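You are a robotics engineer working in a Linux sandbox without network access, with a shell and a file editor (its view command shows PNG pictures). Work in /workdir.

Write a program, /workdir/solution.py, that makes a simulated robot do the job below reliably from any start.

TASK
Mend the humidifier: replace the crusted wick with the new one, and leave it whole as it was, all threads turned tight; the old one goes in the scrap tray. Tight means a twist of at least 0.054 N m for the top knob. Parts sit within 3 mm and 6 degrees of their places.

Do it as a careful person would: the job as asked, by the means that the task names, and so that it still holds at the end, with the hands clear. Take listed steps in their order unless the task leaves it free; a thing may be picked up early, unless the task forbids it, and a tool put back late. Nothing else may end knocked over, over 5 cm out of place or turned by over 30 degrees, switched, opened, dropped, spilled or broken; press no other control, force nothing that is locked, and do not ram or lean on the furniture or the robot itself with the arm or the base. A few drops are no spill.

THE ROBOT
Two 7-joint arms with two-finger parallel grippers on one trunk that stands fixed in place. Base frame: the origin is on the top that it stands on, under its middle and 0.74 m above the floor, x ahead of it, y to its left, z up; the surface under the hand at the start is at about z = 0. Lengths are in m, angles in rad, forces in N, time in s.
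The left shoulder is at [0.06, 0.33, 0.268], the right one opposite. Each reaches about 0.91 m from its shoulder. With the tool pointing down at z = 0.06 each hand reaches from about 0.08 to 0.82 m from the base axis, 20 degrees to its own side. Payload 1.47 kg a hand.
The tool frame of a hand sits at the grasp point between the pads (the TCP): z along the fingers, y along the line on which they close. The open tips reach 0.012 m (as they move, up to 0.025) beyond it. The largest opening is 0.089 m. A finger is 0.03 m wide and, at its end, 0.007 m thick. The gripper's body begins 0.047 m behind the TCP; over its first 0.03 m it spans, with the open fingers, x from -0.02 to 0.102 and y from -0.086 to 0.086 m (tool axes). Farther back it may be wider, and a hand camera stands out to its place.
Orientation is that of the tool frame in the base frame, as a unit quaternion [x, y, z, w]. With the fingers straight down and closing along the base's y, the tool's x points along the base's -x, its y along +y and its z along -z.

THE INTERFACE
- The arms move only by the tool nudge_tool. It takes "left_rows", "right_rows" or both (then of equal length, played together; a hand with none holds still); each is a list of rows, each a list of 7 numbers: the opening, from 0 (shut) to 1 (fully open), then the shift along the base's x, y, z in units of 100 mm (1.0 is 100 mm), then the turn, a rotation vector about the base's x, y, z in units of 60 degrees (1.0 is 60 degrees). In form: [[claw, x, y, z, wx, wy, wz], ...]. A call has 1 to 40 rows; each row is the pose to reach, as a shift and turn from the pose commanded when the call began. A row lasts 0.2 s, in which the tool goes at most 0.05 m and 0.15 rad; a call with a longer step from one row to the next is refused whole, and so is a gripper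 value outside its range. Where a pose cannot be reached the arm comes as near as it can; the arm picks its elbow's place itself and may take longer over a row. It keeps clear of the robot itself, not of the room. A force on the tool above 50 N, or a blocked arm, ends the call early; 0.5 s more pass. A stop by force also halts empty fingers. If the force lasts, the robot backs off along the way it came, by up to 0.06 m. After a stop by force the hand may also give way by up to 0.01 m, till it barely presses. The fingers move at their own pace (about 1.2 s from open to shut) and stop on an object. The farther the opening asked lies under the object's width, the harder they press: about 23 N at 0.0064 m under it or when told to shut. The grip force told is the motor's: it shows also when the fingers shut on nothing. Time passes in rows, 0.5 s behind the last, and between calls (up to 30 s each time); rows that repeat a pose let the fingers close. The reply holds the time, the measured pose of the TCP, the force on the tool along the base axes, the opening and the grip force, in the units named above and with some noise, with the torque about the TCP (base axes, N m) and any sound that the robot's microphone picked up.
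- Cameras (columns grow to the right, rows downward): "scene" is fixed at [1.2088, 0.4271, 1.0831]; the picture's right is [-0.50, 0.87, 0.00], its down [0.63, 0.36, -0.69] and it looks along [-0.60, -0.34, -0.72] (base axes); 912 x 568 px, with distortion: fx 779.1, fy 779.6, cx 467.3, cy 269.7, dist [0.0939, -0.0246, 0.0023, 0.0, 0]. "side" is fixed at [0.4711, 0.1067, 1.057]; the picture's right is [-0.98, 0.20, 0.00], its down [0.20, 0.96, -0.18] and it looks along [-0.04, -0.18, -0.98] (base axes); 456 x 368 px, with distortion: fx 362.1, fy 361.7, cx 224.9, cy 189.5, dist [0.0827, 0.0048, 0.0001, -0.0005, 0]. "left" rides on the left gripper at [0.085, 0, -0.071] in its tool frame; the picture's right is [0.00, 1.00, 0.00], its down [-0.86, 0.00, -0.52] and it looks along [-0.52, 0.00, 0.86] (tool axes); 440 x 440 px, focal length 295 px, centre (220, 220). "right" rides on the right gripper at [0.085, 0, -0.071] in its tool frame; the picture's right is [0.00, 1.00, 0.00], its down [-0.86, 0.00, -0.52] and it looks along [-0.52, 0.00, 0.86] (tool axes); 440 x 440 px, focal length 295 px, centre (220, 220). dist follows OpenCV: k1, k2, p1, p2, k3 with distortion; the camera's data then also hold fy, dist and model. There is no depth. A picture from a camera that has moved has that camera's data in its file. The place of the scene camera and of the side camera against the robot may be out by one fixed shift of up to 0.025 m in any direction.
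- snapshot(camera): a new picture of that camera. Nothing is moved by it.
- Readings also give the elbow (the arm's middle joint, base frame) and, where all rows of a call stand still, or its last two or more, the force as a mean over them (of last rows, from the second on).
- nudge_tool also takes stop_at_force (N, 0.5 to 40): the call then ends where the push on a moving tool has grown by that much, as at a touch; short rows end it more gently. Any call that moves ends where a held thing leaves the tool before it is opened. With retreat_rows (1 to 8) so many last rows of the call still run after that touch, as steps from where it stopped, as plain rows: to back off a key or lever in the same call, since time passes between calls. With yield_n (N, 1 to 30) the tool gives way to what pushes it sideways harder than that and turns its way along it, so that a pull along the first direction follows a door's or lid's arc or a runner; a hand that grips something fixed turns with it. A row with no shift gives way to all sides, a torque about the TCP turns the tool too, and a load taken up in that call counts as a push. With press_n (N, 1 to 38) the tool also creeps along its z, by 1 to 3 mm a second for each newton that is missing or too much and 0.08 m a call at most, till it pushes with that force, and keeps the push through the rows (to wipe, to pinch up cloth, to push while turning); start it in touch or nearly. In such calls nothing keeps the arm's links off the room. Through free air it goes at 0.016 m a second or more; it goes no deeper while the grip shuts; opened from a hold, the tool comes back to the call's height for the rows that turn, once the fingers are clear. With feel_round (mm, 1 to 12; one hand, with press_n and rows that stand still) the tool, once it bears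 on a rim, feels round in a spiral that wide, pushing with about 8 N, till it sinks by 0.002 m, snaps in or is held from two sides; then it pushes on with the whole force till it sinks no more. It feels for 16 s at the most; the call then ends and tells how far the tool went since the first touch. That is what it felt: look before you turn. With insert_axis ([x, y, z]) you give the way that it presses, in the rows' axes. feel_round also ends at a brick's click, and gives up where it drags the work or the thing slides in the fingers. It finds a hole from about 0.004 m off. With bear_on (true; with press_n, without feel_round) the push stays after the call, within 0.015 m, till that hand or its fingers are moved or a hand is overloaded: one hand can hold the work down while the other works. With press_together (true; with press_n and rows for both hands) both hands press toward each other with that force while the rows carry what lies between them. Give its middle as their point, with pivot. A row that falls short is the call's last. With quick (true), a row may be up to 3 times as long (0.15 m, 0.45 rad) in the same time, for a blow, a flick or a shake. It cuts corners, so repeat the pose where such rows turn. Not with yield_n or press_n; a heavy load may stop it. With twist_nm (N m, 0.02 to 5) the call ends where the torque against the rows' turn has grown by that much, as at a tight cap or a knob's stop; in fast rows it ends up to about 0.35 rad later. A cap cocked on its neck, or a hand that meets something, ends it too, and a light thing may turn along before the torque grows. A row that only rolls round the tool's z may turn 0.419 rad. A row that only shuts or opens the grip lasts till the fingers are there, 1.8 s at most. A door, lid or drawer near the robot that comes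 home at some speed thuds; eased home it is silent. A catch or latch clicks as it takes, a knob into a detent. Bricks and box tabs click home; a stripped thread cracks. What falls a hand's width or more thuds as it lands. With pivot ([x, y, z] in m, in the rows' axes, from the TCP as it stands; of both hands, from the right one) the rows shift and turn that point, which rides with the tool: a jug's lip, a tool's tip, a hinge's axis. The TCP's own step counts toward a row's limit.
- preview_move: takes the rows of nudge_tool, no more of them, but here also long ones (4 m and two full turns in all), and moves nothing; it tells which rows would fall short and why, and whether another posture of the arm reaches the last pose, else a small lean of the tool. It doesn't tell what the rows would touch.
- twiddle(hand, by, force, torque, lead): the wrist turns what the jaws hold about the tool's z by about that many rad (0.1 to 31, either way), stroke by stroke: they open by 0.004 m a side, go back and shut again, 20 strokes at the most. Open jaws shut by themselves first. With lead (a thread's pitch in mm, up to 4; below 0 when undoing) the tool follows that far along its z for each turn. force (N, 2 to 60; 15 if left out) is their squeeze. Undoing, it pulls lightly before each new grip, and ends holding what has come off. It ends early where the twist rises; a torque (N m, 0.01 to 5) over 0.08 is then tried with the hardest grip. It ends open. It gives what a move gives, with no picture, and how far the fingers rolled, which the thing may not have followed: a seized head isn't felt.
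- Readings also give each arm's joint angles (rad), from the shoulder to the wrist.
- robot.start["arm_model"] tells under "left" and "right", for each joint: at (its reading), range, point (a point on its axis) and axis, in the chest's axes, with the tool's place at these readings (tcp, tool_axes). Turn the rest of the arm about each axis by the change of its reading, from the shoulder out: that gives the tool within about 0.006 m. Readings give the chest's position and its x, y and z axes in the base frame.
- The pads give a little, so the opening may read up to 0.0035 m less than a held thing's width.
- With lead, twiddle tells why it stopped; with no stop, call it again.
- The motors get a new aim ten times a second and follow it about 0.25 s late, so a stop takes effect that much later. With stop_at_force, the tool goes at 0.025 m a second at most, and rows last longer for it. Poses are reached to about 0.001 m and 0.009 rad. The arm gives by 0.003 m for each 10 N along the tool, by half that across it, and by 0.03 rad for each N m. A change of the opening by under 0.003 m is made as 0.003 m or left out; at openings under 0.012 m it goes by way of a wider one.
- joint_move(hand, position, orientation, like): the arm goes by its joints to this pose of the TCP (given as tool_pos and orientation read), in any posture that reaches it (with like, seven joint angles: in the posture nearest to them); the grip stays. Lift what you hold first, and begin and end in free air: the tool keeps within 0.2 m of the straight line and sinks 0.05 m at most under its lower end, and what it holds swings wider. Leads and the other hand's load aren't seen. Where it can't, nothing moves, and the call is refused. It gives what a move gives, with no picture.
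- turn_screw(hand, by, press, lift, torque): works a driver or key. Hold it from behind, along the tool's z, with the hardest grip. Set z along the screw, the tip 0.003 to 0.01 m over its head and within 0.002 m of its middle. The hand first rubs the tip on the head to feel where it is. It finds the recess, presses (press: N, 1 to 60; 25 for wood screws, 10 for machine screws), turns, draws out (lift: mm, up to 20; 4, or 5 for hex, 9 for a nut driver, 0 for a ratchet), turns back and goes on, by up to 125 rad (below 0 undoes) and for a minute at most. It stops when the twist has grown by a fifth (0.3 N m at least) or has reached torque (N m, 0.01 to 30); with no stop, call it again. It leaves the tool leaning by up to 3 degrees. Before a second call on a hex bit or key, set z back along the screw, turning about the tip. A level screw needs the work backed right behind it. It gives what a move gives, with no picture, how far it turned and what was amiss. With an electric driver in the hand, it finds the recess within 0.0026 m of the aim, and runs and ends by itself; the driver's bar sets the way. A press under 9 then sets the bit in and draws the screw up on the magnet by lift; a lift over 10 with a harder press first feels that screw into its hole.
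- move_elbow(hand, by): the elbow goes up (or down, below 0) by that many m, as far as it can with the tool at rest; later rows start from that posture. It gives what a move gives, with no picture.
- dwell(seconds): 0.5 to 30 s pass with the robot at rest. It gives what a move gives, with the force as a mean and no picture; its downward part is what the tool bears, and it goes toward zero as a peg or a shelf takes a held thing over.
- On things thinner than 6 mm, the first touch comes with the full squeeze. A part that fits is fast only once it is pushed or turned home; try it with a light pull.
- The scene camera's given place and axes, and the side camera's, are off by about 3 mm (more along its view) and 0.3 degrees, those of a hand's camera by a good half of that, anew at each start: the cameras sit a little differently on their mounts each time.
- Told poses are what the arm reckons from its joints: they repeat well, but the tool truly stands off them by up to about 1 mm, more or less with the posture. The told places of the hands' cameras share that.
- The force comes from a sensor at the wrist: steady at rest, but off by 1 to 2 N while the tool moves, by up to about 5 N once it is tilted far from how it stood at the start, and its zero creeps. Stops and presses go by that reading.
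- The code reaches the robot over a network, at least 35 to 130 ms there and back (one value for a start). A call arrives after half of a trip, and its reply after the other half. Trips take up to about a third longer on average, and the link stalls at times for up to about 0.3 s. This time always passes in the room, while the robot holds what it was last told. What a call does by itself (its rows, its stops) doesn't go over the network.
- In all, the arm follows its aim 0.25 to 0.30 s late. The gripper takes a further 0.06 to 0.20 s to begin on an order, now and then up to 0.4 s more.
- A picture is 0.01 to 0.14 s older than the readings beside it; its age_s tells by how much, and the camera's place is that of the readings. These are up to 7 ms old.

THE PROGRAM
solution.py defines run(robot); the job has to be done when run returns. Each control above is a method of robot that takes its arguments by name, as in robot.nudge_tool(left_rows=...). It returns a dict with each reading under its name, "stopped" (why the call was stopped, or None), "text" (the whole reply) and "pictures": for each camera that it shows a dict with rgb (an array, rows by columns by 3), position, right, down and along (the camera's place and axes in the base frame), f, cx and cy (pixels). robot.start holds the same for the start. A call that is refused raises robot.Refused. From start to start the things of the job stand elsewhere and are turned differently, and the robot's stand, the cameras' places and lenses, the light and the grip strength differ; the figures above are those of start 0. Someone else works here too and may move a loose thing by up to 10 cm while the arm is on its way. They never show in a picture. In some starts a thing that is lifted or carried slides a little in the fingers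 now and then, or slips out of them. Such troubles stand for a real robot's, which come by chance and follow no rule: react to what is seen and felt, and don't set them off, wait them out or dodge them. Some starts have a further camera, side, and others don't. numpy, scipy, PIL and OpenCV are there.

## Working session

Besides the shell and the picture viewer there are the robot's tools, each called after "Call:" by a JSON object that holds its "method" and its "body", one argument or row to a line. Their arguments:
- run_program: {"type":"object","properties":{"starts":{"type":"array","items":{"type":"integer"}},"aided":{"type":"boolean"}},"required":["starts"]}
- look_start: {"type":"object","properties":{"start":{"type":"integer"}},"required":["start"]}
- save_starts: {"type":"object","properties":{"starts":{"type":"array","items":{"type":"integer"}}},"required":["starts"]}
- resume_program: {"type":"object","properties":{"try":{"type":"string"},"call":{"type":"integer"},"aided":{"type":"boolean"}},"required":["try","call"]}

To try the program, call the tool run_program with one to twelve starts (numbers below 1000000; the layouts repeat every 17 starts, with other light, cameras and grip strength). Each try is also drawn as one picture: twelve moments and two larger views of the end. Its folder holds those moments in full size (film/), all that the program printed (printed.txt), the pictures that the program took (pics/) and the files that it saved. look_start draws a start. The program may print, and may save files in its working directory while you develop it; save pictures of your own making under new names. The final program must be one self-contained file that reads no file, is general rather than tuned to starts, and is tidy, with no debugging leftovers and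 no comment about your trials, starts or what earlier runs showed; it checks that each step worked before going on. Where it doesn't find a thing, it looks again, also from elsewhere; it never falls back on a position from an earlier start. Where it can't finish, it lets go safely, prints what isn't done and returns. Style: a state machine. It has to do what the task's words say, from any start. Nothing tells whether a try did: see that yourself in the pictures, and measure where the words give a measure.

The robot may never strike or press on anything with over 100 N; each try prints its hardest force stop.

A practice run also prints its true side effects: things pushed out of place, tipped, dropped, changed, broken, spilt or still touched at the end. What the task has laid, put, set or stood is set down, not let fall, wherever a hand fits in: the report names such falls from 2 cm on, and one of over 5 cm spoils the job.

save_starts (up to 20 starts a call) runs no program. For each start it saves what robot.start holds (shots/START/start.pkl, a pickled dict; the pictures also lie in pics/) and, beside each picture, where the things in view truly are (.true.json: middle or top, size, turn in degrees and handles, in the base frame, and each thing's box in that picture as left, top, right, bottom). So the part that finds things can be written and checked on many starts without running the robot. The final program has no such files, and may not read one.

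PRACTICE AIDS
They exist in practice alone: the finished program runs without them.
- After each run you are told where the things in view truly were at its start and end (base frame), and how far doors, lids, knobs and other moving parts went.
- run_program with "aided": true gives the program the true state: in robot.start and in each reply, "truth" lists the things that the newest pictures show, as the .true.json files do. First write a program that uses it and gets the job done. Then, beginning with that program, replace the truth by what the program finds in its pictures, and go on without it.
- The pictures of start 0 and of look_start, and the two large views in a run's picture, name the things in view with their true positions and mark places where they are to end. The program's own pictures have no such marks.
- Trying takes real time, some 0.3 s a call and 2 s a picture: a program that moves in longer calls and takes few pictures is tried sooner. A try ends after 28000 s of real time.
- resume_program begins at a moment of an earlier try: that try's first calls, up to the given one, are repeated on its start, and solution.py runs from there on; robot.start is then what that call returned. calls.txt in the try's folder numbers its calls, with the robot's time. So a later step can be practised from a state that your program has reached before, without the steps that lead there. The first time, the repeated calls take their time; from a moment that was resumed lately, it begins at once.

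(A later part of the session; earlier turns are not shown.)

```bash
cd /workdir; sed -n 315,358p src/vision.py; cat src/hand.py src/plan.py
```

```text
                                   for (view, _, pose), (points, edges, normals, _) in zip(scene(trial), marks)])

        strength = np.concatenate([mark[3] for mark in marks])
        trust = np.clip(strength, 0, 0.8) * (strength > 0.2)
        miss = misses(values)
        slopes = np.column_stack([(misses(values + 0.01 * step) - miss) / 0.01 for step in np.diag(spread)])
        step = np.zeros(len(values))
        for scale in np.geomspace(40 if slack else reach, reach / 3, 7):
            weight = trust / (1 + ((miss + slopes @ step) / scale) ** 2) ** 2
            step = np.linalg.solve((slopes.T * weight) @ slopes + np.eye(len(values)),
                                   -(slopes.T * weight) @ miss - values / spread)
        values, slack = values + step * spread, 0
    return values, float(np.mean((np.abs(miss + slopes @ step) < 0.9) & (strength > 0.2)))


def fit_pose(view, shape, guess, shift, tilt=(0, 0, 0), axes=EYE, slack=9):
    """Refines a pose that may be off by `shift` (m) along and `tilt` (rad) about the given axes."""
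    middle = guess.to_world(UP * shape.height / 2)

    def pose(values):
        return guess.turned(axes @ values[3:], middle).shifted(axes @ values[:3])

    values, share = fit(lambda values: [(view, shape, pose(values))], np.add([*shift, *tilt], 1e-7), slack)
    return pose(values), share


def colour_score(view, colour, inner, outer, places):
    """How far, at each of the places, the `inner` points have the colour and the `outer` ones lack it."""
    like, shown = view.likeness(places[..., None, :] + inner, colour)
    inside = like.sum(-1) / np.maximum(shown.sum(-1), 0.6 * len(inner))
    like, shown = view.likeness(places[..., None, :] + outer, colour)
    return inside - like.sum(-1) / np.maximum(shown.sum(-1), 1)


def peaks(score, places, count=4):
    """The places of a lattice where the score peaks, best first."""
    top = (score >= maximum_filter(score, 7)) & (score > 0.08)
    return places[top][np.argsort(-score[top])[:count]]


def slide_onto_edges(view, shape, guess, span):
    """The guess, shifted level by up to `span` (m) to where its outline lies best on the picture's edges."""
    points, tangents = shape.outline_in(view, guess)
    if len(points) < 12:


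# ---------------------------------------------------------------- the hand

CAMERA = Pose([0.085, 0.0, -0.0705], np.array([[0.0, -0.856, -0.517], [1.0, 0.0, 0.0], [0.0, -0.517, 0.856]]))
FULL_OPENING = 0.089
ROW_TURN, ROW_ROLL = 0.14, 0.41
EASY_SWING = np.radians(45)


def tool_axes(azimuth, tilt=0.0):
    """Fingers down, leaning by `tilt` toward `azimuth`, with the camera behind them."""
    z = np.sin(tilt) * heading(azimuth) - np.cos(tilt) * UP
    y = heading(azimuth + np.pi / 2)
    return np.column_stack([np.cross(y, z), y, z])


def azimuth_of(tool):
    return np.arctan2(-tool.axes[0, 1], tool.axes[1, 1])


def tilt_of(tool):
    return np.pi - tool.lean


def tip_reach(opening):
    """How far the finger tips reach beyond the TCP: the links swing forward as they shut."""
    return np.sqrt(0.055 ** 2 - (0.0355 - (FULL_OPENING - opening) / 2) ** 2) - 0.030


def finger_mask(picture, opening):
    """The pixels of a hand camera's picture that the hand itself may cover."""
    mask = np.zeros(picture["rgb"].shape[:2], np.uint8)
    pad, tip = opening / 2, tip_reach(opening)
    links = [[(0.016, pad, tip - 0.003), (0.016, pad + 0.007, tip - 0.003), (0.012, pad + 0.007, tip),
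              (0.012, pad, tip), (0.016, pad, tip - 0.045), (0.016, pad + 0.010, tip - 0.045)],
             [(0.016, pad + 0.008, tip - 0.038), (0.016, pad + 0.020, tip - 0.038), (0.010, pad + 0.012, tip - 0.02),
              (0.016, pad + 0.003, tip - 0.05), (0.016, 0.012, -0.06), (0.016, 0.028, -0.06)],
             [(0.008, pad + 0.010, tip - 0.04), (0.008, pad + 0.040, tip - 0.055), (0.008, 0.065, -0.07),
              (0.008, 0.03, -0.07)]]
    for link in links:
        for side in (-1, 1):
            local = CAMERA.to_local(np.array([(sign * x, side * y, z) for x, y, z in link for sign in (-1, 1)]))
            pixels = picture["f"] * local[:, :2] / local[:, 2:] + [picture["cx"], picture["cy"]]
            cv2.fillConvexPoly(mask, cv2.convexHull(np.rint(pixels).astype(np.int32)), 1)
    mask[-18:] = 1
    return cv2.dilate(mask, cv2.getStructuringElement(cv2.MORPH_ELLIPSE, (13, 13))) > 0


@lru_cache(maxsize=None)
def hand_spheres(opening):
    """The hand as spheres (x, y, z, radius) in the tool frame; the wrist link may stand on any side."""
    pad, tip = opening / 2, tip_reach(opening)
    half = [(x, pad + 0.004, tip - back, 0.007) for x in (-0.008, 0.008) for back in (0.007, 0.02, 0.033)]
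    half += [(0, pad + 0.014, tip - 0.045, 0.016), (0, pad / 2 + 0.04, -0.055, 0.024), (0, 0.025, -0.085, 0.038),
             (0.09, 0.01, -0.08, 0.02), (0.065, 0.008, -0.11, 0.022)]
    middle = [(-0.04, 0, -0.1, 0.022), (0, 0, -0.13, 0.052), (0, 0, -0.18, 0.05), (0, 0, -0.23, 0.05)]
    wrist = [(0.076 * np.cos(a), 0.076 * np.sin(a), -0.247, 0.055) for a in np.arange(8) * np.pi / 4]
    return np.array(half + [(x, -y, z, r) for x, y, z, r in half] + middle + wrist)


def placed_spheres(tool, opening):
    spheres = hand_spheres(opening)
    return np.column_stack([tool.to_world(spheres[:, :3]), spheres[:, 3]])


def lowest(spheres):
    return (spheres[:, 2] - spheres[:, 3]).min()


def clearance(spheres, posts):
    """The least gap between spheres (x, y, z, radius) and upright cylinders (x, y, radius, top)."""
    beside = np.maximum(apart(spheres[:, None], posts) - posts[:, 2], 0)
    above = np.maximum(spheres[:, 2, None] - posts[:, 3], 0)
    return (np.hypot(beside, above) - spheres[:, 3, None]).min(initial=1.0)


class Hand:
    """One arm: its readings, the pose it was last told (`aim`), its camera and its moves."""

    REACH = 0.64

    def __init__(self, robot, side):
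        self.robot, self.side = robot, side
        self.sign = 1 if side == "left" else -1
        model = robot.start["arm_model"][side]
        self.shoulder = np.add(robot.start["chest position"], model["point"][1])
        self.roll_sign = np.sign(model["axis"][6][2])
        self.camera, self.mat_tone, self.claw = CAMERA, None, 1.0
        self.note(robot.start)
        self.aim = self.pose

    def note(self, reply):
        self.reply = reply
        self.pose = Pose(self.read("tool_pos"), Rotation.from_quat(self.read("orientation")).as_matrix())
        self.opening = float(self.read("opening"))
        self.force, self.twist = self.read("wrist_force"), self.read("wrist_torque")[2]

    def read(self, name):
        return np.array(self.reply[f"{self.side}_{name}"], float)

    def look(self, picture=None):
        picture = picture or self.robot.snapshot(camera=self.side)["pictures"][self.side]
        view = View(picture, self.pose.then(self.camera), finger_mask(picture, self.opening), self.mat_tone)
        if self.mat_tone is None:
            self.mat_tone = view.mat_tone = mat_tone(view)
        return view

    def bearing(self, point):
        return np.arctan2(*(point - self.shoulder)[1::-1])

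    def swing(self, tool):
        """The hand's azimuth against the arm's bearing; the wrist's range ends near 0 and near a full turn."""
        return self.sign * (azimuth_of(tool) - self.bearing(tool.position)) % (2 * np.pi)

    def azimuth_at(self, point, swing):
        return self.bearing(point) + self.sign * swing

    def upright_at(self, point):
        """The pose at this point with the fingers straight down and the wrist at ease."""
        return Pose(point, tool_axes(self.azimuth_at(point, EASY_SWING)))

    def spare(self, tool):
        """How much reach (m) the arm has left at this pose, outward or inward."""
        x, y, z = tool.to_local(self.shoulder) + 0.247 * UP
        span = np.hypot(np.hypot(x, y) - 0.076, z)
        return min(self.REACH - span, span - 0.16)

    def line(self, start, end, step):
        """Poses from start to end, one a row, turning the way that keeps the wrist in its range."""
        spin = self.sign * (self.swing(end) - self.swing(start))
        spin += wrap(self.bearing(end.position) - self.bearing(start.position))
        rest, shift = rotvec(turn(-UP * spin) @ end.axes @ start.axes.T), end.position - start.position
        count = int(np.ceil(max(np.linalg.norm(shift) / step, np.linalg.norm(UP * spin + rest) / ROW_TURN, 1)))
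        return [Pose(start.position + t * shift, turn(t * spin * UP) @ turn(t * rest) @ start.axes)
                for t in np.arange(1, count + 1) / count]

    def row(self, shift, rotation):
        return [self.claw, *(10 * shift).tolist(), *(rotation / np.radians(60)).tolist()]

    def rows(self, poses):
        return [self.row(p.position - self.aim.position, rotvec(p.axes @ self.aim.axes.T)) for p in poses]

    def nudge(self, rows, end, **options):
        """Plays the rows; returns why they stopped early, or None."""
        self.note(self.robot.nudge_tool(**{f"{self.side}_rows": rows}, **options))
        stopped = self.reply["stopped"]
        if stopped or abs(end.position[2] - self.pose.position[2]) > 0.0012:
            end = end.at_height(self.pose.position[2])
        astray = (np.linalg.norm(end.position - self.pose.position) > 0.003
                  or np.linalg.norm(rotvec(end.axes @ self.pose.axes.T)) > 0.02)
        self.aim = self.pose if astray or (stopped and "twist_nm" in options) else end
        return stopped

    def move(self, *legs, opening=None, **options):
        """Goes along legs of (pose, metres a row); returns why it stopped early, or None."""
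        if opening is not None:
            self.claw = min(opening / FULL_OPENING, 1.0)
        poses = []
        for end, step in legs:
            poses += self.line(poses[-1] if poses else self.aim, end, step)
        while poses:
            turned = [np.linalg.norm(rotvec(p.axes @ self.aim.axes.T)) > 2.8 for p in poses[:40]]
            count = turned.index(True) if any(turned) else len(turned)
            stopped = self.nudge(self.rows(poses[:count]), poses[count - 1], **options)
            if stopped:
                return stopped
            poses = poses[count:]
        return None

    def grip(self, opening):
        self.move((self.aim, 1), opening=opening)

    def roll(self, angle, rise=0.0, per_row=ROW_ROLL, about=None, opening=None, **options):
        """Turns the upright hand anticlockwise from above, about itself or a point; opens first if asked."""
        rows = []
        if opening is not None:
            self.claw = opening / FULL_OPENING
            rows.append(self.row(ZERO, ZERO))
        about = self.aim.position if about is None else about
        count = int(np.ceil(abs(angle) / per_row)) or 1
        for t in np.arange(1, count + 1) / count:
            end = self.aim.turned(UP * angle * t, about).shifted(UP * rise * t)
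            rows.append(self.row(end.position - self.aim.position, UP * angle * t))
        return self.nudge(rows, end, **options)

    def roll_room(self, way, limit=2.4):
        """The roll (rad, anticlockwise from above) that is left to the wrist in this direction."""
        return way * limit - self.roll_sign * self.read("joint angles")[6]

    def reaches(self, *poses):
        """Asks the robot whether it can go through these poses from here."""
        way = self.line(self.aim, poses[0], 1)
        rows = self.rows([way[len(way) // 2], *poses])
        return "every row is in reach" in self.robot.preview_move(**{f"{self.side}_rows": rows})


# ---------------------------------------------------------------- planning

SWINGS = np.radians([45, 58, 35, 72, 88, 105, 125, 150, 25])
WIDEST_SWING = 3.5
OTHER_TILTS = (0, 20, 40, -20, -40)
CRUISE = 0.197
SPARE_OPENING = 0.016


def open_for(part):
    return part.width + SPARE_OPENING


def intended_hold(part, degrees):
    """The part's pose in the tool frame when the hand takes it with this lean."""
    corner = np.array([0.011 * abs(degrees) / 40 - 0.015, 0, part.grip])
    tcp = corner - tool_axes(0.0, np.radians(abs(degrees))) @ [0.015, 0, tip_reach(part.width)]
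    return Pose(tcp * [np.copysign(1, degrees), 1, 1], tool_axes(0.0, np.radians(degrees))).inverse()


def hold_tilt(hold):
    """The lean (degrees) that the hand has when the held part is upright."""
    return np.degrees(np.arctan2(-hold.axes[0, 2], -hold.axes[2, 2]))


def tool_for(hold, place, azimuth):
    """The tool pose, heading along `azimuth`, at which the held part has the pose `place`."""
    tool = hold.inverse()
    return place.then(Pose(ZERO, turn(UP * (azimuth - azimuth_of(tool))))).then(tool)


def post(part, pose):
    """An upright cylinder (x, y, radius, top) round the part."""
    hull = pose.to_world(part.shape.hull())
    middle = (hull.min(0) + hull.max(0)) / 2
    return [*middle[:2], apart(hull, middle).max(), hull[:, 2].max()]


class World:
    """Where everything is believed to be, and where the hand has room to work."""

    def __init__(self, hand, bench, base, tray, wick):
        self.hand, self.bench, self.base, self.tray = hand, bench, base, tray
        self.stack = (OLD_WICK, *MOUNTED)       # the parts on the rod, from below
        self.lying = {NEW_WICK: wick}           # the loose parts
        self.astray = None                      # a loose part that wasn't set down where it is
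        self.obstacles = list(bench.leaflet)
        self.knob_rise = 0.0                    # how far up its thread the knob is

    def seat(self, part):
        return self.base.at_height(BOARD_TOP + part.seat)

    def knob(self):
        return self.seat(KNOB).shifted(UP * self.knob_rise)

    def on_rod(self, pose):
        return apart(pose.position, self.base.position) < 0.004 and pose.lean < 0.06

    def in_tray(self, pose):
        return (np.abs(self.tray.to_local(pose.position)) < TRAY_HALF - 0.02)[:2].all()

    def on_floor(self, pose):
        """The upright pose on the tray, board or table under this one."""
        return Pose(pose.position).at_height(TRAY_FLOOR if self.in_tray(pose) else self.bench.surface(pose.position)[2])

    def settled(self, pose):
        """A sighted pose without its spin, made true where the part is on the rod or flat on the floor."""
        if self.on_rod(pose):
            return self.base.at_height(pose.position[2])
        if pose.lean < 0.05 and abs(pose.position[2] - self.on_floor(pose).position[2]) < 0.003:
            return self.on_floor(pose)
        return Pose(pose.position, turn(unit(np.cross(UP, pose.axes[:, 2])) * pose.lean))

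    def cruise(self):
        """The height that passes over everything."""
        return max([CRUISE] + [post(part, pose)[3] + 0.015 for part, pose in self.lying.items()])

    def posts(self, *without):
        """Everything that the hand has to keep clear of, but for the things named."""
        posts = [post(part, pose) for part, pose in self.lying.items() if part not in without]
        if BOWL not in without:
            posts += [post(part, self.seat(part)) for part in (BOWL, *self.stack)]
            posts.append([*self.base.position[:2], 0.005, BOARD_TOP + ROD_TOP])
        if "tray" not in without:
            corners = self.tray.to_world(lattice([-0.03, 0.03], [-0.02, 0.02]).reshape(-1, 3))
            posts += [[x, y, 0.048, TRAY_RIM] for x, y, _ in corners]
        return np.reshape(posts + self.obstacles, (-1, 4))

    def stances(self, part, hold, place, posts, first=None):
        """Tool poses that have the part at `place` and can lift it from there, as (cost, pose), best first."""
        azimuths = [] if first is None else [first]
        if place.lean > 0.2:
            toward = np.arctan2(place.axes[1, 2], place.axes[0, 2])
            azimuths += [toward, toward + np.pi]
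        azimuths += [self.hand.azimuth_at(place.position, swing) for swing in SWINGS]
        options = []
        for rank, azimuth in enumerate(azimuths):
            tool = tool_for(hold, place, azimuth)
            spare = min(self.hand.spare(tool), self.hand.spare(tool.shifted(UP * (CRUISE - place.position[2]))))
            level = abs(tool.axes[2, 1]) < 0.26 and tilt_of(tool) < 1
            if spare > 0 and level and 0.3 < self.hand.swing(tool) < WIDEST_SWING:
                spheres = placed_spheres(tool, open_for(part))
                gap = clearance(spheres, posts)
                cost = 0.002 * rank + max(0, 0.025 - gap) + 0.5 * max(0, 0.02 - spare)
                if gap > 0.003 and lowest(spheres) > self.bench.surface(place.position)[2]:
                    options.append((cost - 0.02 * (azimuth is first), tool))
        return sorted(options, key=lambda option: option[0])

    def rod_tilts(self, part):
        """The leans with which the part can be taken off or put on the rod, best first."""
        options = {tilt: self.stances(part, intended_hold(part, tilt), self.seat(part), self.posts(BOWL, part))
                   for tilt in part.tilts}
        return sorted((tilt for tilt in options if options[tilt]), key=lambda tilt: options[tilt][0][0] + tilt * 4e-4)

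    def needed_room(self, part):
        """The room that the hand will need for the wicks, as spheres."""
        jobs = [(self.seat(OLD_WICK), self.posts(BOWL, part)), (Pose(self.tray.position), self.posts("tray", part))]
        if NEW_WICK in self.lying:
            jobs.append((self.lying[NEW_WICK], self.posts(NEW_WICK, part)))
        best = [self.stances(OLD_WICK, intended_hold(OLD_WICK, 40), *job)[:1] for job in jobs]
        return np.vstack([np.zeros((0, 4))] + [placed_spheres(tool, open_for(OLD_WICK)) for _, tool in sum(best, [])])

    def free_spot(self, part, holds, posts, room):
        """A place near the humidifier where the part can stand and be handled with each of these holds."""
        radius = part.shape.radius
        spots, to_edge = self.bench.surface(self.bench.cells[::3, ::3]), self.bench.to_edge[::3, ::3]
        flat = np.abs(self.bench.beyond_board(spots)) > radius + 0.014
        usable = flat & (self.bench.on_board(spots) | (to_edge > radius + 0.03)) & self.bench.open_at(spots)
        spots, to_edge = spots[usable], to_edge[usable]
        gap = (apart(spots[:, None], posts) - posts[:, 2]).min(1) - radius
        cost = apart(spots, self.base.position) + 2 * np.maximum(0, 0.05 - gap) + 2 * np.maximum(0, 0.12 - to_edge)
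        order = [i for i in np.argsort(cost) if gap[i] > 0.018]
        for margin, limit in ((0.02, 0.008), (0.008, 0.02), (-1, 1)):
            for spot in spots[order]:
                if clearance(room, np.array([[*spot[:2], radius, spot[2] + part.shape.height]])) < margin:
                    continue
                options = [self.stances(part, hold, Pose(spot), posts) for hold in holds]
                if all(options) and max(option[0][0] for option in options) < limit:
                    return Pose(spot), options[0][0][1]
        return None

    def parking_spot(self, part, hold):
        """A spot for the held part, from which it can go on the rod, that leaves room for the parts to come."""
        posts, room = self.posts(part), self.needed_room(part)
        to_come = self.stack if OLD_WICK in self.stack else ()
        for other in (RETAINER, FAN, HOUSING):
            tilts = self.rod_tilts(other) if other in to_come else []
            found = tilts and self.free_spot(other, [intended_hold(other, tilts[0])], posts, room)
            if found:
                posts = np.vstack([posts, post(other, found[0])])
                room = np.vstack([room, placed_spheres(found[1], open_for(other))])
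        holds = [hold] + [intended_hold(part, tilt) for tilt in self.rod_tilts(part)[:1]]
        found = self.free_spot(part, holds, posts, room) or self.free_spot(part, holds, self.posts(part), room[:0])
        if not found:
            raise Stuck(f"there is no room to set the {part.name} down")
        return found[0]

    def knob_spare(self, point):
        """The reach that the arm has left when it turns the knob of a humidifier standing there."""
        return self.hand.spare(tool_for(intended_hold(KNOB, 0), Pose(point).at_height(CRUISE), 0.0))

    def clear_way(self, goal):
        """The least gap to other things as the humidifier goes straight to the goal."""
        way, posts = np.linspace(self.base.position, goal, 8)[1:], self.posts(BOWL)
        return (apart(way[:, None], posts) - posts[:, 2]).min() - BOWL.shape.radius

    def work_spot(self):
        """The nearest place on the board where the arm can turn the knob with ease."""
        steps = np.arange(-0.2, 0.2, 0.01)
        spots = (lattice(steps, steps) + self.base.position).reshape(-1, 3)
        spots = spots[self.bench.beyond_board(spots) < -BOWL.shape.radius - 0.012]
        options = [(apart(spot, self.base.position) + 3 * max(0, 0.04 - self.clear_way(spot)), tuple(spot))
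                   for spot in spots if self.knob_spare(spot) > 0.03 and self.clear_way(spot) > 0.01]
        if not options:
            raise Stuck("the knob is out of reach")
        return np.array(min(options)[1])
```

```bash
cd /workdir; cat src/worker.py
```

```text
# ---------------------------------------------------------------- looking, taking and putting

FAST, CARRY, SLOW, FEEL = 0.04, 0.03, 0.015, 0.002     # metres a row
TOUCH = 3.5                                             # N
HEAVY = 2.7                                             # N, more than any one part weighs
NEAR = 0.05
TIP = BOARD_TOP + ROD_TOP
PROBES = [ZERO] + [radius * heading(2 * np.pi * (k + offset) / count)
                   for radius, count, offset in ((0.0015, 6, 0), (0.0028, 9, 0.5)) for k in range(count)]


class Worker:
    """The working hand with what it holds; each skill checks its own outcome."""

    def __init__(self, hand, world):
        self.hand, self.world = hand, world
        self.held = None
        self.gripped = self.hold = None         # the part's pose in the tool frame: as taken, as last seen
        self.empty_force = hand.force
        self.azimuths = {}                      # the hand's heading where it left a part

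    # moving

    def held_pose(self):
        return self.hand.pose.then(self.hold)

    def load(self):
        return (self.empty_force - self.hand.force)[2]

    def cruising(self, tool):
        """The pose, at the height where the hand and its load pass over everything."""
        bottom = lowest(placed_spheres(tool, self.hand.opening))
        if self.held:
            bottom = min(bottom, tool.then(self.hold).to_world(self.held.shape.hull())[:, 2].min())
        return tool.shifted(UP * (self.world.cruise() - bottom))

    def overhead(self, tool, rise=0.0):
        """A pose in reach over this one, upright enough for the camera to see what lies below."""
        above = self.cruising(Pose(tool.position, tool_axes(azimuth_of(tool), min(tilt_of(tool), 0.25))))
        inward = -heading(self.hand.bearing(tool.position))
        options = [above.shifted(UP * rise + inward * 0.01 * k) for k in sorted(range(-20, 40), key=abs)]
        return next((pose for pose in options if self.hand.spare(pose) > 0), options[0])

    def check_hold(self):
        part = self.held
        if part and self.hand.opening < part.width - 0.005:
            self.held = None
            if part in self.world.stack:
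                raise Setback(f"the fingers have come off the {part.name}")
            self.world.lying[part], self.world.astray = self.world.on_floor(self.held_pose()), part
            raise Lost(f"the {part.name} has slipped from the fingers")

    def go(self, *legs, **options):
        stopped = self.hand.move(*legs, **options)
        self.check_hold()
        if stopped:
            raise Setback("the arm was stopped on its way")

    def feel(self, *legs, force=TOUCH, opening=None):
        """Goes along the legs till it touches something; tells whether it did."""
        stopped = self.hand.move(*legs, opening=opening, stop_at_force=force)
        self.check_hold()
        return bool(stopped)

    def rise(self):
        """The legs that lead straight up to the cruising height."""
        up = self.cruising(self.hand.aim)
        return [(up, CARRY)] * 2 if up.position[2] > self.hand.aim.position[2] + 0.004 else []

    def travel(self, goal, opening=None):
        self.go(*self.rise(), (goal, CARRY if self.held else FAST), opening=opening)

    def settle(self, tool):
        """Goes to the pose and makes up for what the arm's joints fall short of it."""
        self.go((tool, SLOW))
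        miss = (tool.position - self.hand.pose.position) * [1, 1, 0]
        if np.linalg.norm(miss) > 0.0004:
            self.go((tool.shifted(miss), SLOW))

    def stance(self, part, hold, place, posts, first=None):
        """The best tool pose for the part at this place that the robot says it can reach."""
        for _, tool in self.world.stances(part, hold, place, posts, first)[:4]:
            if self.hand.reaches(self.cruising(tool), tool):
                return tool
        return None

    # looking

    def look(self):
        """A new view; the held part is measured in it and then masked."""
        view = self.hand.look()
        if self.held:
            self.measure_hold(view)
            view.hide(self.held_pose().to_world(self.held.shape.hull()))
        return view

    def measure_hold(self, view):
        """Fits the held part, whose height and lean stay as gripped unless it has slid; tells whether it is seen."""
        tool, gripped = self.hand.pose, self.hand.pose.then(self.gripped)
        seen = sight_held(view, self.held, self.held_pose(), tool)
        if seen.edges < 0.5:
            return False
        slide = gripped.inverse().then(seen.pose)
        if abs(slide.position[2]) > 0.002 or slide.lean > 0.05:
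            self.gripped = tool.inverse().then(seen.pose)
        else:
            seen = sight(view, self.held, gripped, (0.002, 0.002, 0.0002), (0.01, 0.01, 0), gripped.axes, slack=5)
        self.hold = tool.inverse().then(seen.pose)
        return True

    def look_from(self, point, rise=0.0):
        self.travel(self.overhead(self.hand.upright_at(point), rise))
        return self.look()

    def lookouts(self, point, rise=0.0):
        """Views of a point's surroundings from either side and from higher up."""
        azimuth = self.hand.azimuth_at(point, EASY_SWING)
        for aside in (0.13, -0.13):
            place = point + self.hand.sign * aside * heading(azimuth + np.pi / 2)
            yield self.look_from(place if self.world.bench.open_at(place) else point - 0.1 * heading(azimuth), rise)
        yield self.look_from(point, rise + 0.1)

    def find(self, part, guess, view):
        """Where the part stands: near the guess in this view, else wherever a search shows it; None if nowhere."""
        seen = sight(view, part, guess)
        if seen.sure:
            return seen.pose
        for view in chain([view], self.lookouts(guess.position)):
            seen = search(view, part, guess, 0.14, self.world.bench.open_at)
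            if seen:
                return sight(view, part, self.world.on_floor(seen.pose)).pose
        return None

    def find_base(self, view=None, stack=None):
        world, known, aim = self.world, self.world.base, self.hand.aim
        pose = self.find(humidifier(stack or world.stack), known, view or self.look())
        if not pose:
            raise Setback("the humidifier is not to be seen")
        world.base = Pose(pose.to_world(UP * ROD_TOP)).at_height(BOARD_TOP)
        if apart(known.position, world.base.position) > 0.012 or self.hand.aim is not aim:
            raise Setback("the humidifier stands elsewhere")

    def find_mounted(self, part):
        self.find_base()
        return self.world.seat(part)

    def find_lying(self, part):
        world, known, aim, view = self.world, self.world.lying[part], self.hand.aim, self.look()
        if part is world.astray:
            seen = sight(view, part, known, *ADRIFT)
            pose = seen.pose if seen.sure else None
        else:
            pose = self.find(part, known, view)
        if not pose:
            world.astray = part
            raise Lost(f"the {part.name} is not in its place")
        world.lying[part] = pose = world.settled(pose)
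        if apart(known.position, pose.position) > 0.012 or self.hand.aim is not aim:
            raise Setback(f"the {part.name} stands elsewhere")
        return pose

    def find_tray(self):
        known, aim = self.world.tray, self.hand.aim
        for view in chain([self.look()], self.lookouts(known.position)):
            pose = search_tray([view], known.position, 0.24)
            if pose:
                self.world.tray = pose
                if apart(known.position, pose.position) > 0.03 or self.hand.aim is not aim:
                    raise Setback("the scrap tray stands elsewhere")
                return
        raise Setback("the scrap tray is not to be seen")

    def find_astray(self, part):
        """Looks for a part that may have come to rest anyhow: on the rod, on the floor or on something else."""
        world, last, views = self.world, self.world.lying[part], []
        for view in chain([self.look_from(last.position, 0.03)], self.lookouts(last.position, 0.03)):
            views.append(view)
            standing = search(view, part, last, 0.2, world.bench.open_at)
            for guess in [world.seat(part)] + ([standing.pose] if standing else []):
                seen = sight(view, part, guess, *ADRIFT)
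                if seen.edges > 0.75 and seen.tint > 0.15:
                    return seen.pose
        return search_fallen(views, part, last.position, 0.25)

    # taking

    def take(self, part, hold, tool, find):
        """Comes down on the part, looking at it twice on the way, and grips it."""
        hand, azimuth, opening = self.hand, azimuth_of(tool), open_for(part)
        self.travel(self.overhead(tool))
        pose = find(part)
        tool = tool_for(hold, pose, azimuth)
        if apart(hand.aim.position, tool.position) > 0.003 or hand.aim.position[2] > tool.position[2] + 0.065:
            near = tool.shifted(UP * NEAR)
            over = max(self.cruising(tool), near, key=lambda pose: pose.position[2])
            self.go((over, FAST), (near, CARRY), opening=opening)
            first, pose = pose, find(part)
            if apart(first.position, pose.position) > 0.005:
                raise Setback(f"the {part.name} is not at rest")
            tool = tool_for(hold, pose, azimuth)
        if self.feel((tool.shifted(UP * 0.035), SLOW), (tool, SLOW), force=6, opening=opening):
            raise Setback(f"the hand met something over the {part.name}")
        self.grip(part, pose)

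    def grip(self, part, pose):
        self.empty_force = self.hand.force
        self.hand.grip(part.width - 0.008)
        if abs(self.hand.opening - part.width) > 0.004:
            self.hand.grip(open_for(part))
            raise Setback(f"the fingers missed the {part.name}")
        hold = self.hand.pose.inverse().then(pose)
        self.held = part
        self.hold = self.gripped = Pose(hold.position * [1, 0, 1], hold.axes)

    def lift(self):
        """Draws the held part straight up to the cruising height, and measures how it sits in the hand."""
        low, part = self.hand.aim, self.held
        self.go((self.cruising(low), SLOW))
        if self.load() > HEAVY:
            self.feel((low.shifted(-UP * 0.005), 2 * FEEL))
            self.world.stack += (part,)
            raise Setback(f"the humidifier comes up with the {part.name}")
        if not self.measure_hold(self.hand.look()):
            raise Misheld(f"the {part.name} sits badly in the fingers")

    # putting

    def let_go(self):
        """Opens the fingers and draws them up from the part."""
        opening, self.held = open_for(self.held), None
        self.go((self.hand.aim, 1), (self.hand.aim.shifted(UP * NEAR), SLOW), opening=opening)

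    def lower_onto(self, place, azimuth, force=TOUCH):
        """Lowers the held part till it bears on something; returns how far its foot is over the place."""
        tool = tool_for(self.hold, place, azimuth)
        near = tool.shifted(UP * 0.009)
        legs = [(near, SLOW)] if self.hand.aim.position[2] > near.position[2] else []
        self.feel(*legs, (tool.shifted(-UP * 0.012), FEEL), force=force)
        return self.held_pose().position[2] - place.position[2]

    def set_down(self, place, azimuth):
        part, tool = self.held, tool_for(self.hold, place, azimuth)
        self.go(*self.rise(), (self.cruising(tool), CARRY), (tool.shifted(UP * NEAR), CARRY))
        self.look()
        if self.lower_onto(place, azimuth) > 0.014:
            self.world.obstacles.append(post(part, self.held_pose()))
            raise Setback(f"something is in the way of the {part.name}")
        self.world.lying[part], self.azimuths[part, "lying"] = self.world.on_floor(self.held_pose()), azimuth
        self.let_go()
        self.find_lying(part)

    def over_rod(self, azimuth, gap, offset=ZERO):
        """The tool pose that holds the mouth of the part's hole `gap` (m) over the rod's tip."""
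        return tool_for(self.hold, self.world.base.at_height(TIP + gap - self.held.entry).shifted(offset), azimuth)

    def aim_at_rod(self, azimuth):
        """Looks at the rod from near by and brings the held part over it."""
        above = self.cruising(self.over_rod(azimuth, 0))
        if tilt_of(above) > 0.5:
            self.go((above.shifted(-0.06 * heading(azimuth)), CARRY))
            self.find_base()
        self.go((self.cruising(self.over_rod(azimuth, 0)), CARRY))
        self.find_base()

    def enter_rod(self, azimuth):
        """Slips the held part's hole over the rod's tip, feeling round for it if need be."""
        for attempt, offset in enumerate([ZERO, *PROBES]):
            if attempt == 1:
                self.go(*self.rise())
                self.aim_at_rod(azimuth)
            if self.held.entry and attempt < 2:
                self.feel((self.over_rod(azimuth, 0.012), SLOW))
            self.settle(self.over_rod(azimuth, 0.004, offset))
            self.feel((self.hand.aim.shifted(-UP * 0.013), FEEL))
            if self.held_pose().to_world(UP * self.held.entry)[2] < TIP - 0.006:
                return
            self.go((self.hand.aim.shifted(UP * 0.005), SLOW))
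        raise Misheld(f"the {self.held.name} doesn't find the rod")

    def slide_home(self, azimuth, hanging):
        """Lowers the held part along the rod, easing it aside where it catches; `hanging` is the force off the rod."""
        seat, best, probe = self.world.seat(self.held).position[2], np.inf, 0
        place = Pose(self.held_pose().position).at_height(seat)
        while probe < len(PROBES):
            gap = self.lower_onto(place.shifted(PROBES[probe]), azimuth, force=5)
            if gap < 0.003 or (gap < 0.008 and probe > 5):
                return
            probe += 1
            if gap < best - 0.002:
                push = np.clip(self.hand.force - hanging, -2.5, 2.5)
                place, best, probe = Pose(self.held_pose().position + 0.0004 * push).at_height(seat), gap, 0
            self.go((self.hand.aim.shifted(UP * 0.003), SLOW))
        raise Misheld(f"the {self.held.name} doesn't go down to its seat")
```

```bash
cd /workdir; cat src/job.py
```

```text
# ---------------------------------------------------------------- the job

ASSEMBLY = (NEW_WICK, *MOUNTED)
PITCH = 0.00125
THREAD_LENGTH = 0.0075
PRESS = 5               # N, keeps the bowl from turning with the knob
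TIGHT = 0.08            # N m, with a margin over what the task asks
UNDO, DO_UP = 1, -1
PATIENCE = 5            # how often the same setback is put up with


class Job:
    """The state machine: each state does one step, checks it, and returns the next state."""

    def __init__(self, robot):
        self.robot = robot
        self.hand = self.world = self.worker = None
        self.home = None            # where the humidifier stood before it was brought closer
        self.calibrated, self.tight = False, True

    def survey(self):
        """Finds the board and the things on it, and takes the arm that isn't needed out of the way."""
        hands = {1: Hand(self.robot, "left"), -1: Hand(self.robot, "right")}
        views = [hand.look(self.robot.start["pictures"][hand.side]) for hand in hands.values()]
        for sign, hand in hands.items():
            hand.move((Pose([0.27, sign * 0.22, 0.42], tool_axes(0.0)), FAST))
            views.append(hand.look())
        bench = Bench(views)
        self.hand, idle = hands[bench.free_side], hands[-bench.free_side]
        idle.move((idle.upright_at(np.array([0.3, idle.sign * 0.4, 0.42])), FAST))
        middle = Pose(bench.board.position)
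        for along in (-0.2, 0.05, -0.1, None):
            base = search_all(views, humidifier((OLD_WICK, *MOUNTED)), middle, 0.33, bench.on_board)
            wick = search_all(views, NEW_WICK, middle, 0.33, bench.on_board)
            tray = search_tray(views, middle.position, 0.42)
            if base and wick and tray:
                break
            if along is None:
                raise Stuck("the humidifier, the new wick or the scrap tray is not to be seen")
            self.hand.move((self.hand.upright_at(bench.board.to_world(np.array([along, 0, 0.33]))), FAST))
            views.append(self.hand.look())
        base, wick = (Pose(seen.pose.position).at_height(BOARD_TOP) for seen in (base, wick))
        self.world = World(self.hand, bench, base, tray, wick)
        self.worker = Worker(self.hand, self.world)
        return self.decide

    def decide(self):
        """Picks the next step from where the parts are."""
        hand, worker, world = self.hand, self.worker, self.world
        if worker.held in world.stack:
            worker.let_go()
        if hand.swing(hand.aim) > WIDEST_SWING:
            hand.roll(hand.roll_room(-hand.sign))
        if worker.held:
            return self.scrap if worker.held is OLD_WICK else self.mount if worker.held is self.wanted() else self.park
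        if world.astray:
            return self.fetch
        if OLD_WICK in world.stack:
            if KNOB not in world.stack:
                return self.take_off
            if self.tight and world.knob_spare(world.base.position) < 0.012:
                return self.bring_closer
            return self.unscrew if self.calibrated else self.calibrate
        if self.wanted():
            return self.fetch
        if not self.tight:
            return self.screw
        return self.inspect if self.home is None else self.put_back

    def wanted(self):
        """The loose part that has to go to its place next, if any."""
        world = self.world
        if OLD_WICK in world.stack:
            return None
        if OLD_WICK in world.lying and not world.in_tray(world.lying[OLD_WICK]):
            return OLD_WICK
        return ASSEMBLY[len(world.stack)] if len(world.stack) < len(ASSEMBLY) else None

    def calibrate(self):
        """Finds how the camera sits on the hand, from views of the humidifier with the wrist rolled."""
        hand, world = self.hand, self.world
        point = world.base.at_height(0.235).position - 0.025 * heading(hand.bearing(world.base.position))
        self.worker.travel(hand.upright_at(point), open_for(KNOB))
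        shots = []
        for k in range(4):
            if k:
                hand.roll(hand.sign * 1.55)
            shots.append((hand.look(), hand.pose))
            self.worker.find_base(shots[-1][0])

        def mount(values):
            return CAMERA.then(Pose(values[:3], turn(values[3:6])))

        def scene(values):
            for view, tool in shots:
                view.camera = tool.then(mount(values))
            return [(view, humidifier(world.stack).shape, world.base.shifted(values[6:])) for view, _ in shots]

        values, share = fit(scene, (0.0015, 0.0015, 0.003, 0.003, 0.003, 0.003, 0.005, 0.005, 0.0003))
        if share < 0.6:
            raise Setback("the views of the humidifier don't agree")
        hand.camera, self.calibrated = mount(values), True
        world.base = world.base.shifted(values[6:] * [1, 1, 0])
        return self.decide

    # the humidifier as a whole

    def carry_humidifier(self, goal):
        """Takes it by the tight knob and carries it just clear of the board."""
        hand, worker, world = self.hand, self.worker, self.world
        hold = intended_hold(KNOB, 25)
        far = max(world.base.position, goal, key=lambda point: apart(point, hand.shoulder))
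        tool = worker.stance(KNOB, hold, Pose(far + UP * KNOB.seat), world.posts(BOWL))
        if not tool:
            raise Stuck("the knob is out of reach")
        worker.take(KNOB, hold, tool_for(hold, world.seat(KNOB), azimuth_of(tool)), worker.find_mounted)
        start, end = hand.aim, hand.aim.shifted(goal - world.base.position)
        try:
            worker.go((start.shifted(UP * 0.006), FEEL), (end.shifted(UP * 0.006), 0.008), (end, FEEL))
        finally:
            world.base = Pose(worker.held_pose().position).at_height(BOARD_TOP)
        worker.let_go()
        worker.find_base()

    def bring_closer(self):
        self.home = self.world.base.position if self.home is None else self.home
        self.carry_humidifier(self.world.work_spot())
        return self.decide

    def put_back(self):
        if self.world.clear_way(self.home) < 0.005:
            raise Stuck("the humidifier's place is no longer free")
        self.carry_humidifier(self.home)
        self.home = None
        return self.decide

    # the knob

    def see_knob(self):
        """Finds the humidifier's axis, and how far up its thread the knob is."""
        world, view = self.world, self.hand.look()
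        hidden = view.hidden
        view.hide(world.knob().to_world(KNOB.shape.hull()))
        self.worker.find_base(view, world.stack[:-1])
        view.hidden = hidden
        seen = sight(view, KNOB, world.knob(), (1e-4, 1e-4, 0.003), (0, 0, 0))
        if not seen.sure:
            world.stack, world.lying[KNOB], world.astray = world.stack[:-1], world.on_floor(world.base), KNOB
            raise Lost("the knob is not on the rod")
        world.knob_rise = seen.pose.position[2] - world.seat(KNOB).position[2]

    def grip_knob(self, way):
        """Winds the open hand back for a stroke this way, and centres it on the knob."""
        hand, worker, world = self.hand, self.worker, self.world
        hold, above = intended_hold(KNOB, 0), world.knob().shifted(UP * 0.03)
        around = worker.held is KNOB
        if not around:
            azimuth = azimuth_of(hand.aim) if tilt_of(hand.aim) < 0.02 else hand.azimuth_at(above.position, EASY_SWING)
            worker.travel(tool_for(hold, above, azimuth), open_for(KNOB))
        worker.held = None
        hand.roll(hand.roll_room(-way), opening=KNOB.width + 0.009)
        self.see_knob()
        tool = tool_for(hold, world.knob(), azimuth_of(hand.aim))
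        if around:
            worker.go((tool, SLOW))
        elif worker.feel((tool.shifted(UP * 0.02), SLOW), (tool, SLOW), force=6):
            raise Setback("the hand met something over the knob")
        worker.grip(KNOB, world.knob())

    def stroke(self, angle, **options):
        """Turns the held knob along its thread, bearing down on it; returns why it stopped early, or None."""
        rise = angle * PITCH / (2 * np.pi)
        stopped = self.hand.roll(angle, rise, press_n=PRESS, **options)
        self.world.knob_rise = np.clip(self.world.knob_rise + rise, 0, THREAD_LENGTH)
        return stopped

    def knob_is_free(self):
        """Whether the held knob rises without the humidifier's weight."""
        hand, worker = self.hand, self.worker
        start = hand.pose.position[2]
        for _ in range(8):
            worker.go((hand.aim.shifted(UP * 0.002), FEEL))
            if worker.load() > HEAVY:
                worker.go((hand.aim.shifted(-UP * 0.002), FEEL))
                return False
            if hand.pose.position[2] > start + 0.003:
                return True
        return False

    def unscrew(self):
        hand, world = self.hand, self.world
        for _ in range(16):
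            self.grip_knob(UNDO)
            self.tight = False
            self.stroke(hand.roll_room(UNDO))
            if world.knob_rise > THREAD_LENGTH - 0.0005 and self.knob_is_free():
                world.stack = world.stack[:-1]
                self.worker.lift()
                return self.decide
        raise Stuck("the knob doesn't come off")

    def start_knob(self):
        """Sets the held knob on the rod's tip and turns it till the thread has it."""
        hand, worker, world = self.hand, self.worker, self.world
        for offset in PROBES[:7]:
            worker.go(*worker.rise())
            hand.roll(hand.roll_room(UNDO))
            azimuth = azimuth_of(hand.aim)
            worker.aim_at_rod(azimuth)
            worker.settle(worker.over_rod(azimuth, 0.004, offset))
            worker.feel((hand.aim.shifted(-UP * 0.012), 0.0015), force=3)
            hand.roll(hand.roll_room(DO_UP), per_row=ROW_TURN, about=worker.held_pose().position, press_n=PRESS)
            worker.check_hold()
            worker.look()
            rise = worker.held_pose().position[2] - world.seat(KNOB).position[2]
            if rise < THREAD_LENGTH + 0.0015:
                world.stack, world.knob_rise = (*world.stack, KNOB), min(rise, THREAD_LENGTH)
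                return self.screw
        raise Misheld("the knob doesn't take the thread")

    def screw(self):
        hand, world = self.hand, self.world
        for _ in range(16):
            self.grip_knob(DO_UP)
            if world.knob_rise > 1.2 * PITCH:
                self.stroke(hand.roll_room(DO_UP), twist_nm=0.15)
            elif self.tighten():
                self.worker.let_go()
                self.see_knob()
                if world.knob_rise > 0.002:
                    raise Stuck("the knob binds above its seat")
                self.tight = True
                return self.decide
        raise Stuck("the knob doesn't get tight")

    def tighten(self):
        """Turns slowly up to the seat and then in small steps; tells whether the twist has come to what is tight."""
        hand, idle = self.hand, self.hand.twist
        for _ in range(8):
            if hand.roll_room(DO_UP) > -0.3:
                break
            if self.stroke(max(hand.roll_room(DO_UP), -4.6), per_row=0.12, twist_nm=0.06):
                for _ in range(5):
                    self.stroke(DO_UP * 0.1, per_row=0.05)
                    if hand.twist - idle >= TIGHT:
                        return True
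        return False

    # the parts

    def take(self, part, place, tilts, posts, find, first=None):
        """Grips the part with the first of these leans for which the hand has room."""
        for tilt in tilts:
            hold = intended_hold(part, tilt)
            tool = self.worker.stance(part, hold, place, posts, first)
            if tool:
                self.worker.take(part, hold, tool, find)
                return
        raise Stuck(f"the hand can't get at the {part.name}")

    def take_off(self):
        """Lifts the topmost part off the rod."""
        worker, world = self.worker, self.world
        part = world.stack[-1]
        self.take(part, world.seat(part), world.rod_tilts(part), world.posts(BOWL), worker.find_mounted)
        worker.azimuths[part, "rod"] = azimuth_of(self.hand.aim)
        world.stack = world.stack[:-1]
        worker.lift()
        return self.decide

    def fetch(self):
        """Picks up the part that is astray, or else the one that is wanted next."""
        worker, world = self.worker, self.world
        part = world.astray or self.wanted()
        place, tilts = world.lying[part], world.rod_tilts(part)
        tilts, posts = (tilts, world.posts(BOWL, part)) if world.on_rod(place) else (
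            [*tilts, *OTHER_TILTS], world.posts(part))
        try:
            self.take(part, place, tilts, posts, worker.find_lying, worker.azimuths.get((part, "lying")))
        except Setback:
            world.astray = part
            raise
        del world.lying[part]
        world.astray = None
        worker.lift()
        return self.decide

    def park(self):
        """Sets the held part down where it can wait."""
        worker, world, part = self.worker, self.world, self.worker.held
        place = world.parking_spot(part, worker.hold)
        tool = worker.stance(part, worker.hold, place, world.posts(part))
        if not tool:
            world.obstacles.append([*place.position[:2], 0, 0])
            raise Setback(f"the arm can't set the {part.name} down there")
        worker.set_down(place, azimuth_of(tool))
        return self.decide

    def scrap(self):
        """Sets the old wick down in the tray."""
        worker, world = self.worker, self.world
        tool = worker.stance(OLD_WICK, worker.hold, Pose(world.tray.position), world.posts("tray"))
        if not tool:
            raise Misheld("the hand can't bring the old wick to the scrap tray")
        worker.travel(worker.overhead(tool))
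        worker.find_tray()
        worker.set_down(Pose(world.tray.position), azimuth_of(tool))
        return self.decide

    def mount(self):
        """Threads the held part on the rod, lowers it to its seat and sees that it sits there."""
        worker, world, part = self.worker, self.world, self.worker.held
        tool = worker.stance(part, worker.hold, world.seat(part), world.posts(BOWL), worker.azimuths.get((part, "rod")))
        if not tool or np.abs(np.subtract(part.tilts, hold_tilt(worker.hold))).min() > 8:
            raise Misheld(f"the {part.name} can't go on the rod as it is held")
        azimuth = azimuth_of(tool)
        worker.travel(worker.overhead(tool))
        if part is KNOB:
            return self.start_knob
        worker.find_base()
        worker.aim_at_rod(azimuth)
        hanging = self.hand.force
        worker.enter_rod(azimuth)
        worker.slide_home(azimuth, hanging)
        world.stack += (part,)
        worker.let_go()
        view = worker.look()
        worker.find_base(view)
        seen = sight(view, part, world.seat(part), (0.001, 0.001, 0.003), (0.02, 0.02, 0))
        if not seen.sure or seen.pose.position[2] > world.seat(part).position[2] + 0.0025 or seen.pose.lean > 0.04:
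            world.stack, world.lying[part], world.astray = world.stack[:-1], world.on_floor(world.base), part
            raise Lost(f"the {part.name} is not on its seat")
        return self.decide

    def recover(self):
        """Finds the part that is astray, so that it can be picked up again."""
        worker, world, part = self.worker, self.world, self.world.astray
        worker.go((self.hand.aim, 1), *worker.rise(), opening=open_for(part))
        pose = worker.find_astray(part)
        if not pose:
            raise Stuck(f"the {part.name} is not to be seen")
        if part in REVERSIBLE and pose.axes[:, 2] @ (self.hand.shoulder - pose.position) < 0:
            pose = pose.turned(np.pi * pose.axes[:, 0], pose.to_world(UP * part.shape.height / 2))
        world.lying[part] = world.settled(pose)
        return self.decide

    def inspect(self):
        """Has a last look at the humidifier and the tray, from a height that leaves the hand clear of them."""
        worker, world = self.worker, self.world
        worker.find_base()
        worker.travel(worker.overhead(self.hand.upright_at(world.tray.position), 0.1))
        worker.find_tray()
        worker.find_lying(OLD_WICK)
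        if self.wanted():
            return self.decide
        print("The humidifier has its new wick and is closed tight; the old wick is in the scrap tray.")
        return None

    # giving up

    def let_go_safely(self):
        """Sets down what the hand holds, if need be right where it is, and takes the hand clear."""
        hand, worker = self.hand, self.worker
        if worker.held and worker.held not in self.world.stack:
            with suppress(Setback, Stuck, self.robot.Refused):
                self.park()
        with suppress(Setback, self.robot.Refused):
            if worker.held:
                worker.feel((hand.aim.shifted(-UP * (worker.held_pose().position[2] + 0.01)), SLOW))
                worker.let_go()
        with suppress(Setback, self.robot.Refused):
            worker.travel(worker.overhead(hand.aim, 0.08))

    def left_undone(self):
        world = self.world
        missing = [part.name for part in ASSEMBLY if part not in world.stack]
        if OLD_WICK not in world.lying or not world.in_tray(world.lying[OLD_WICK]):
            yield "the old wick is not in the scrap tray"
        if missing:
            yield "not mounted: " + ", ".join(missing)
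        if not self.tight:
            yield "the knob is not tight"
        if self.home is not None:
            yield "the humidifier is not back in its place"

    def give_up(self, reason):
        print(f"The job is not done, as {reason}.")
        if self.worker:
            self.let_go_safely()
            for item in self.left_undone():
                print(f" - {item}")


def run(robot):
    job, setbacks = Job(robot), Counter()
    state = job.survey
    while state:
        try:
            state = state()
        except Setback as setback:
            print(f"Setback: {setback}.")
            setbacks[str(setback)] += 1
            if setbacks[str(setback)] > PATIENCE:
                state = job.give_up(setback)
            else:
                state = {Lost: job.recover, Misheld: job.park}.get(type(setback), job.decide)
        except (Stuck, robot.Refused) as trouble:
            state = job.give_up(trouble)
```

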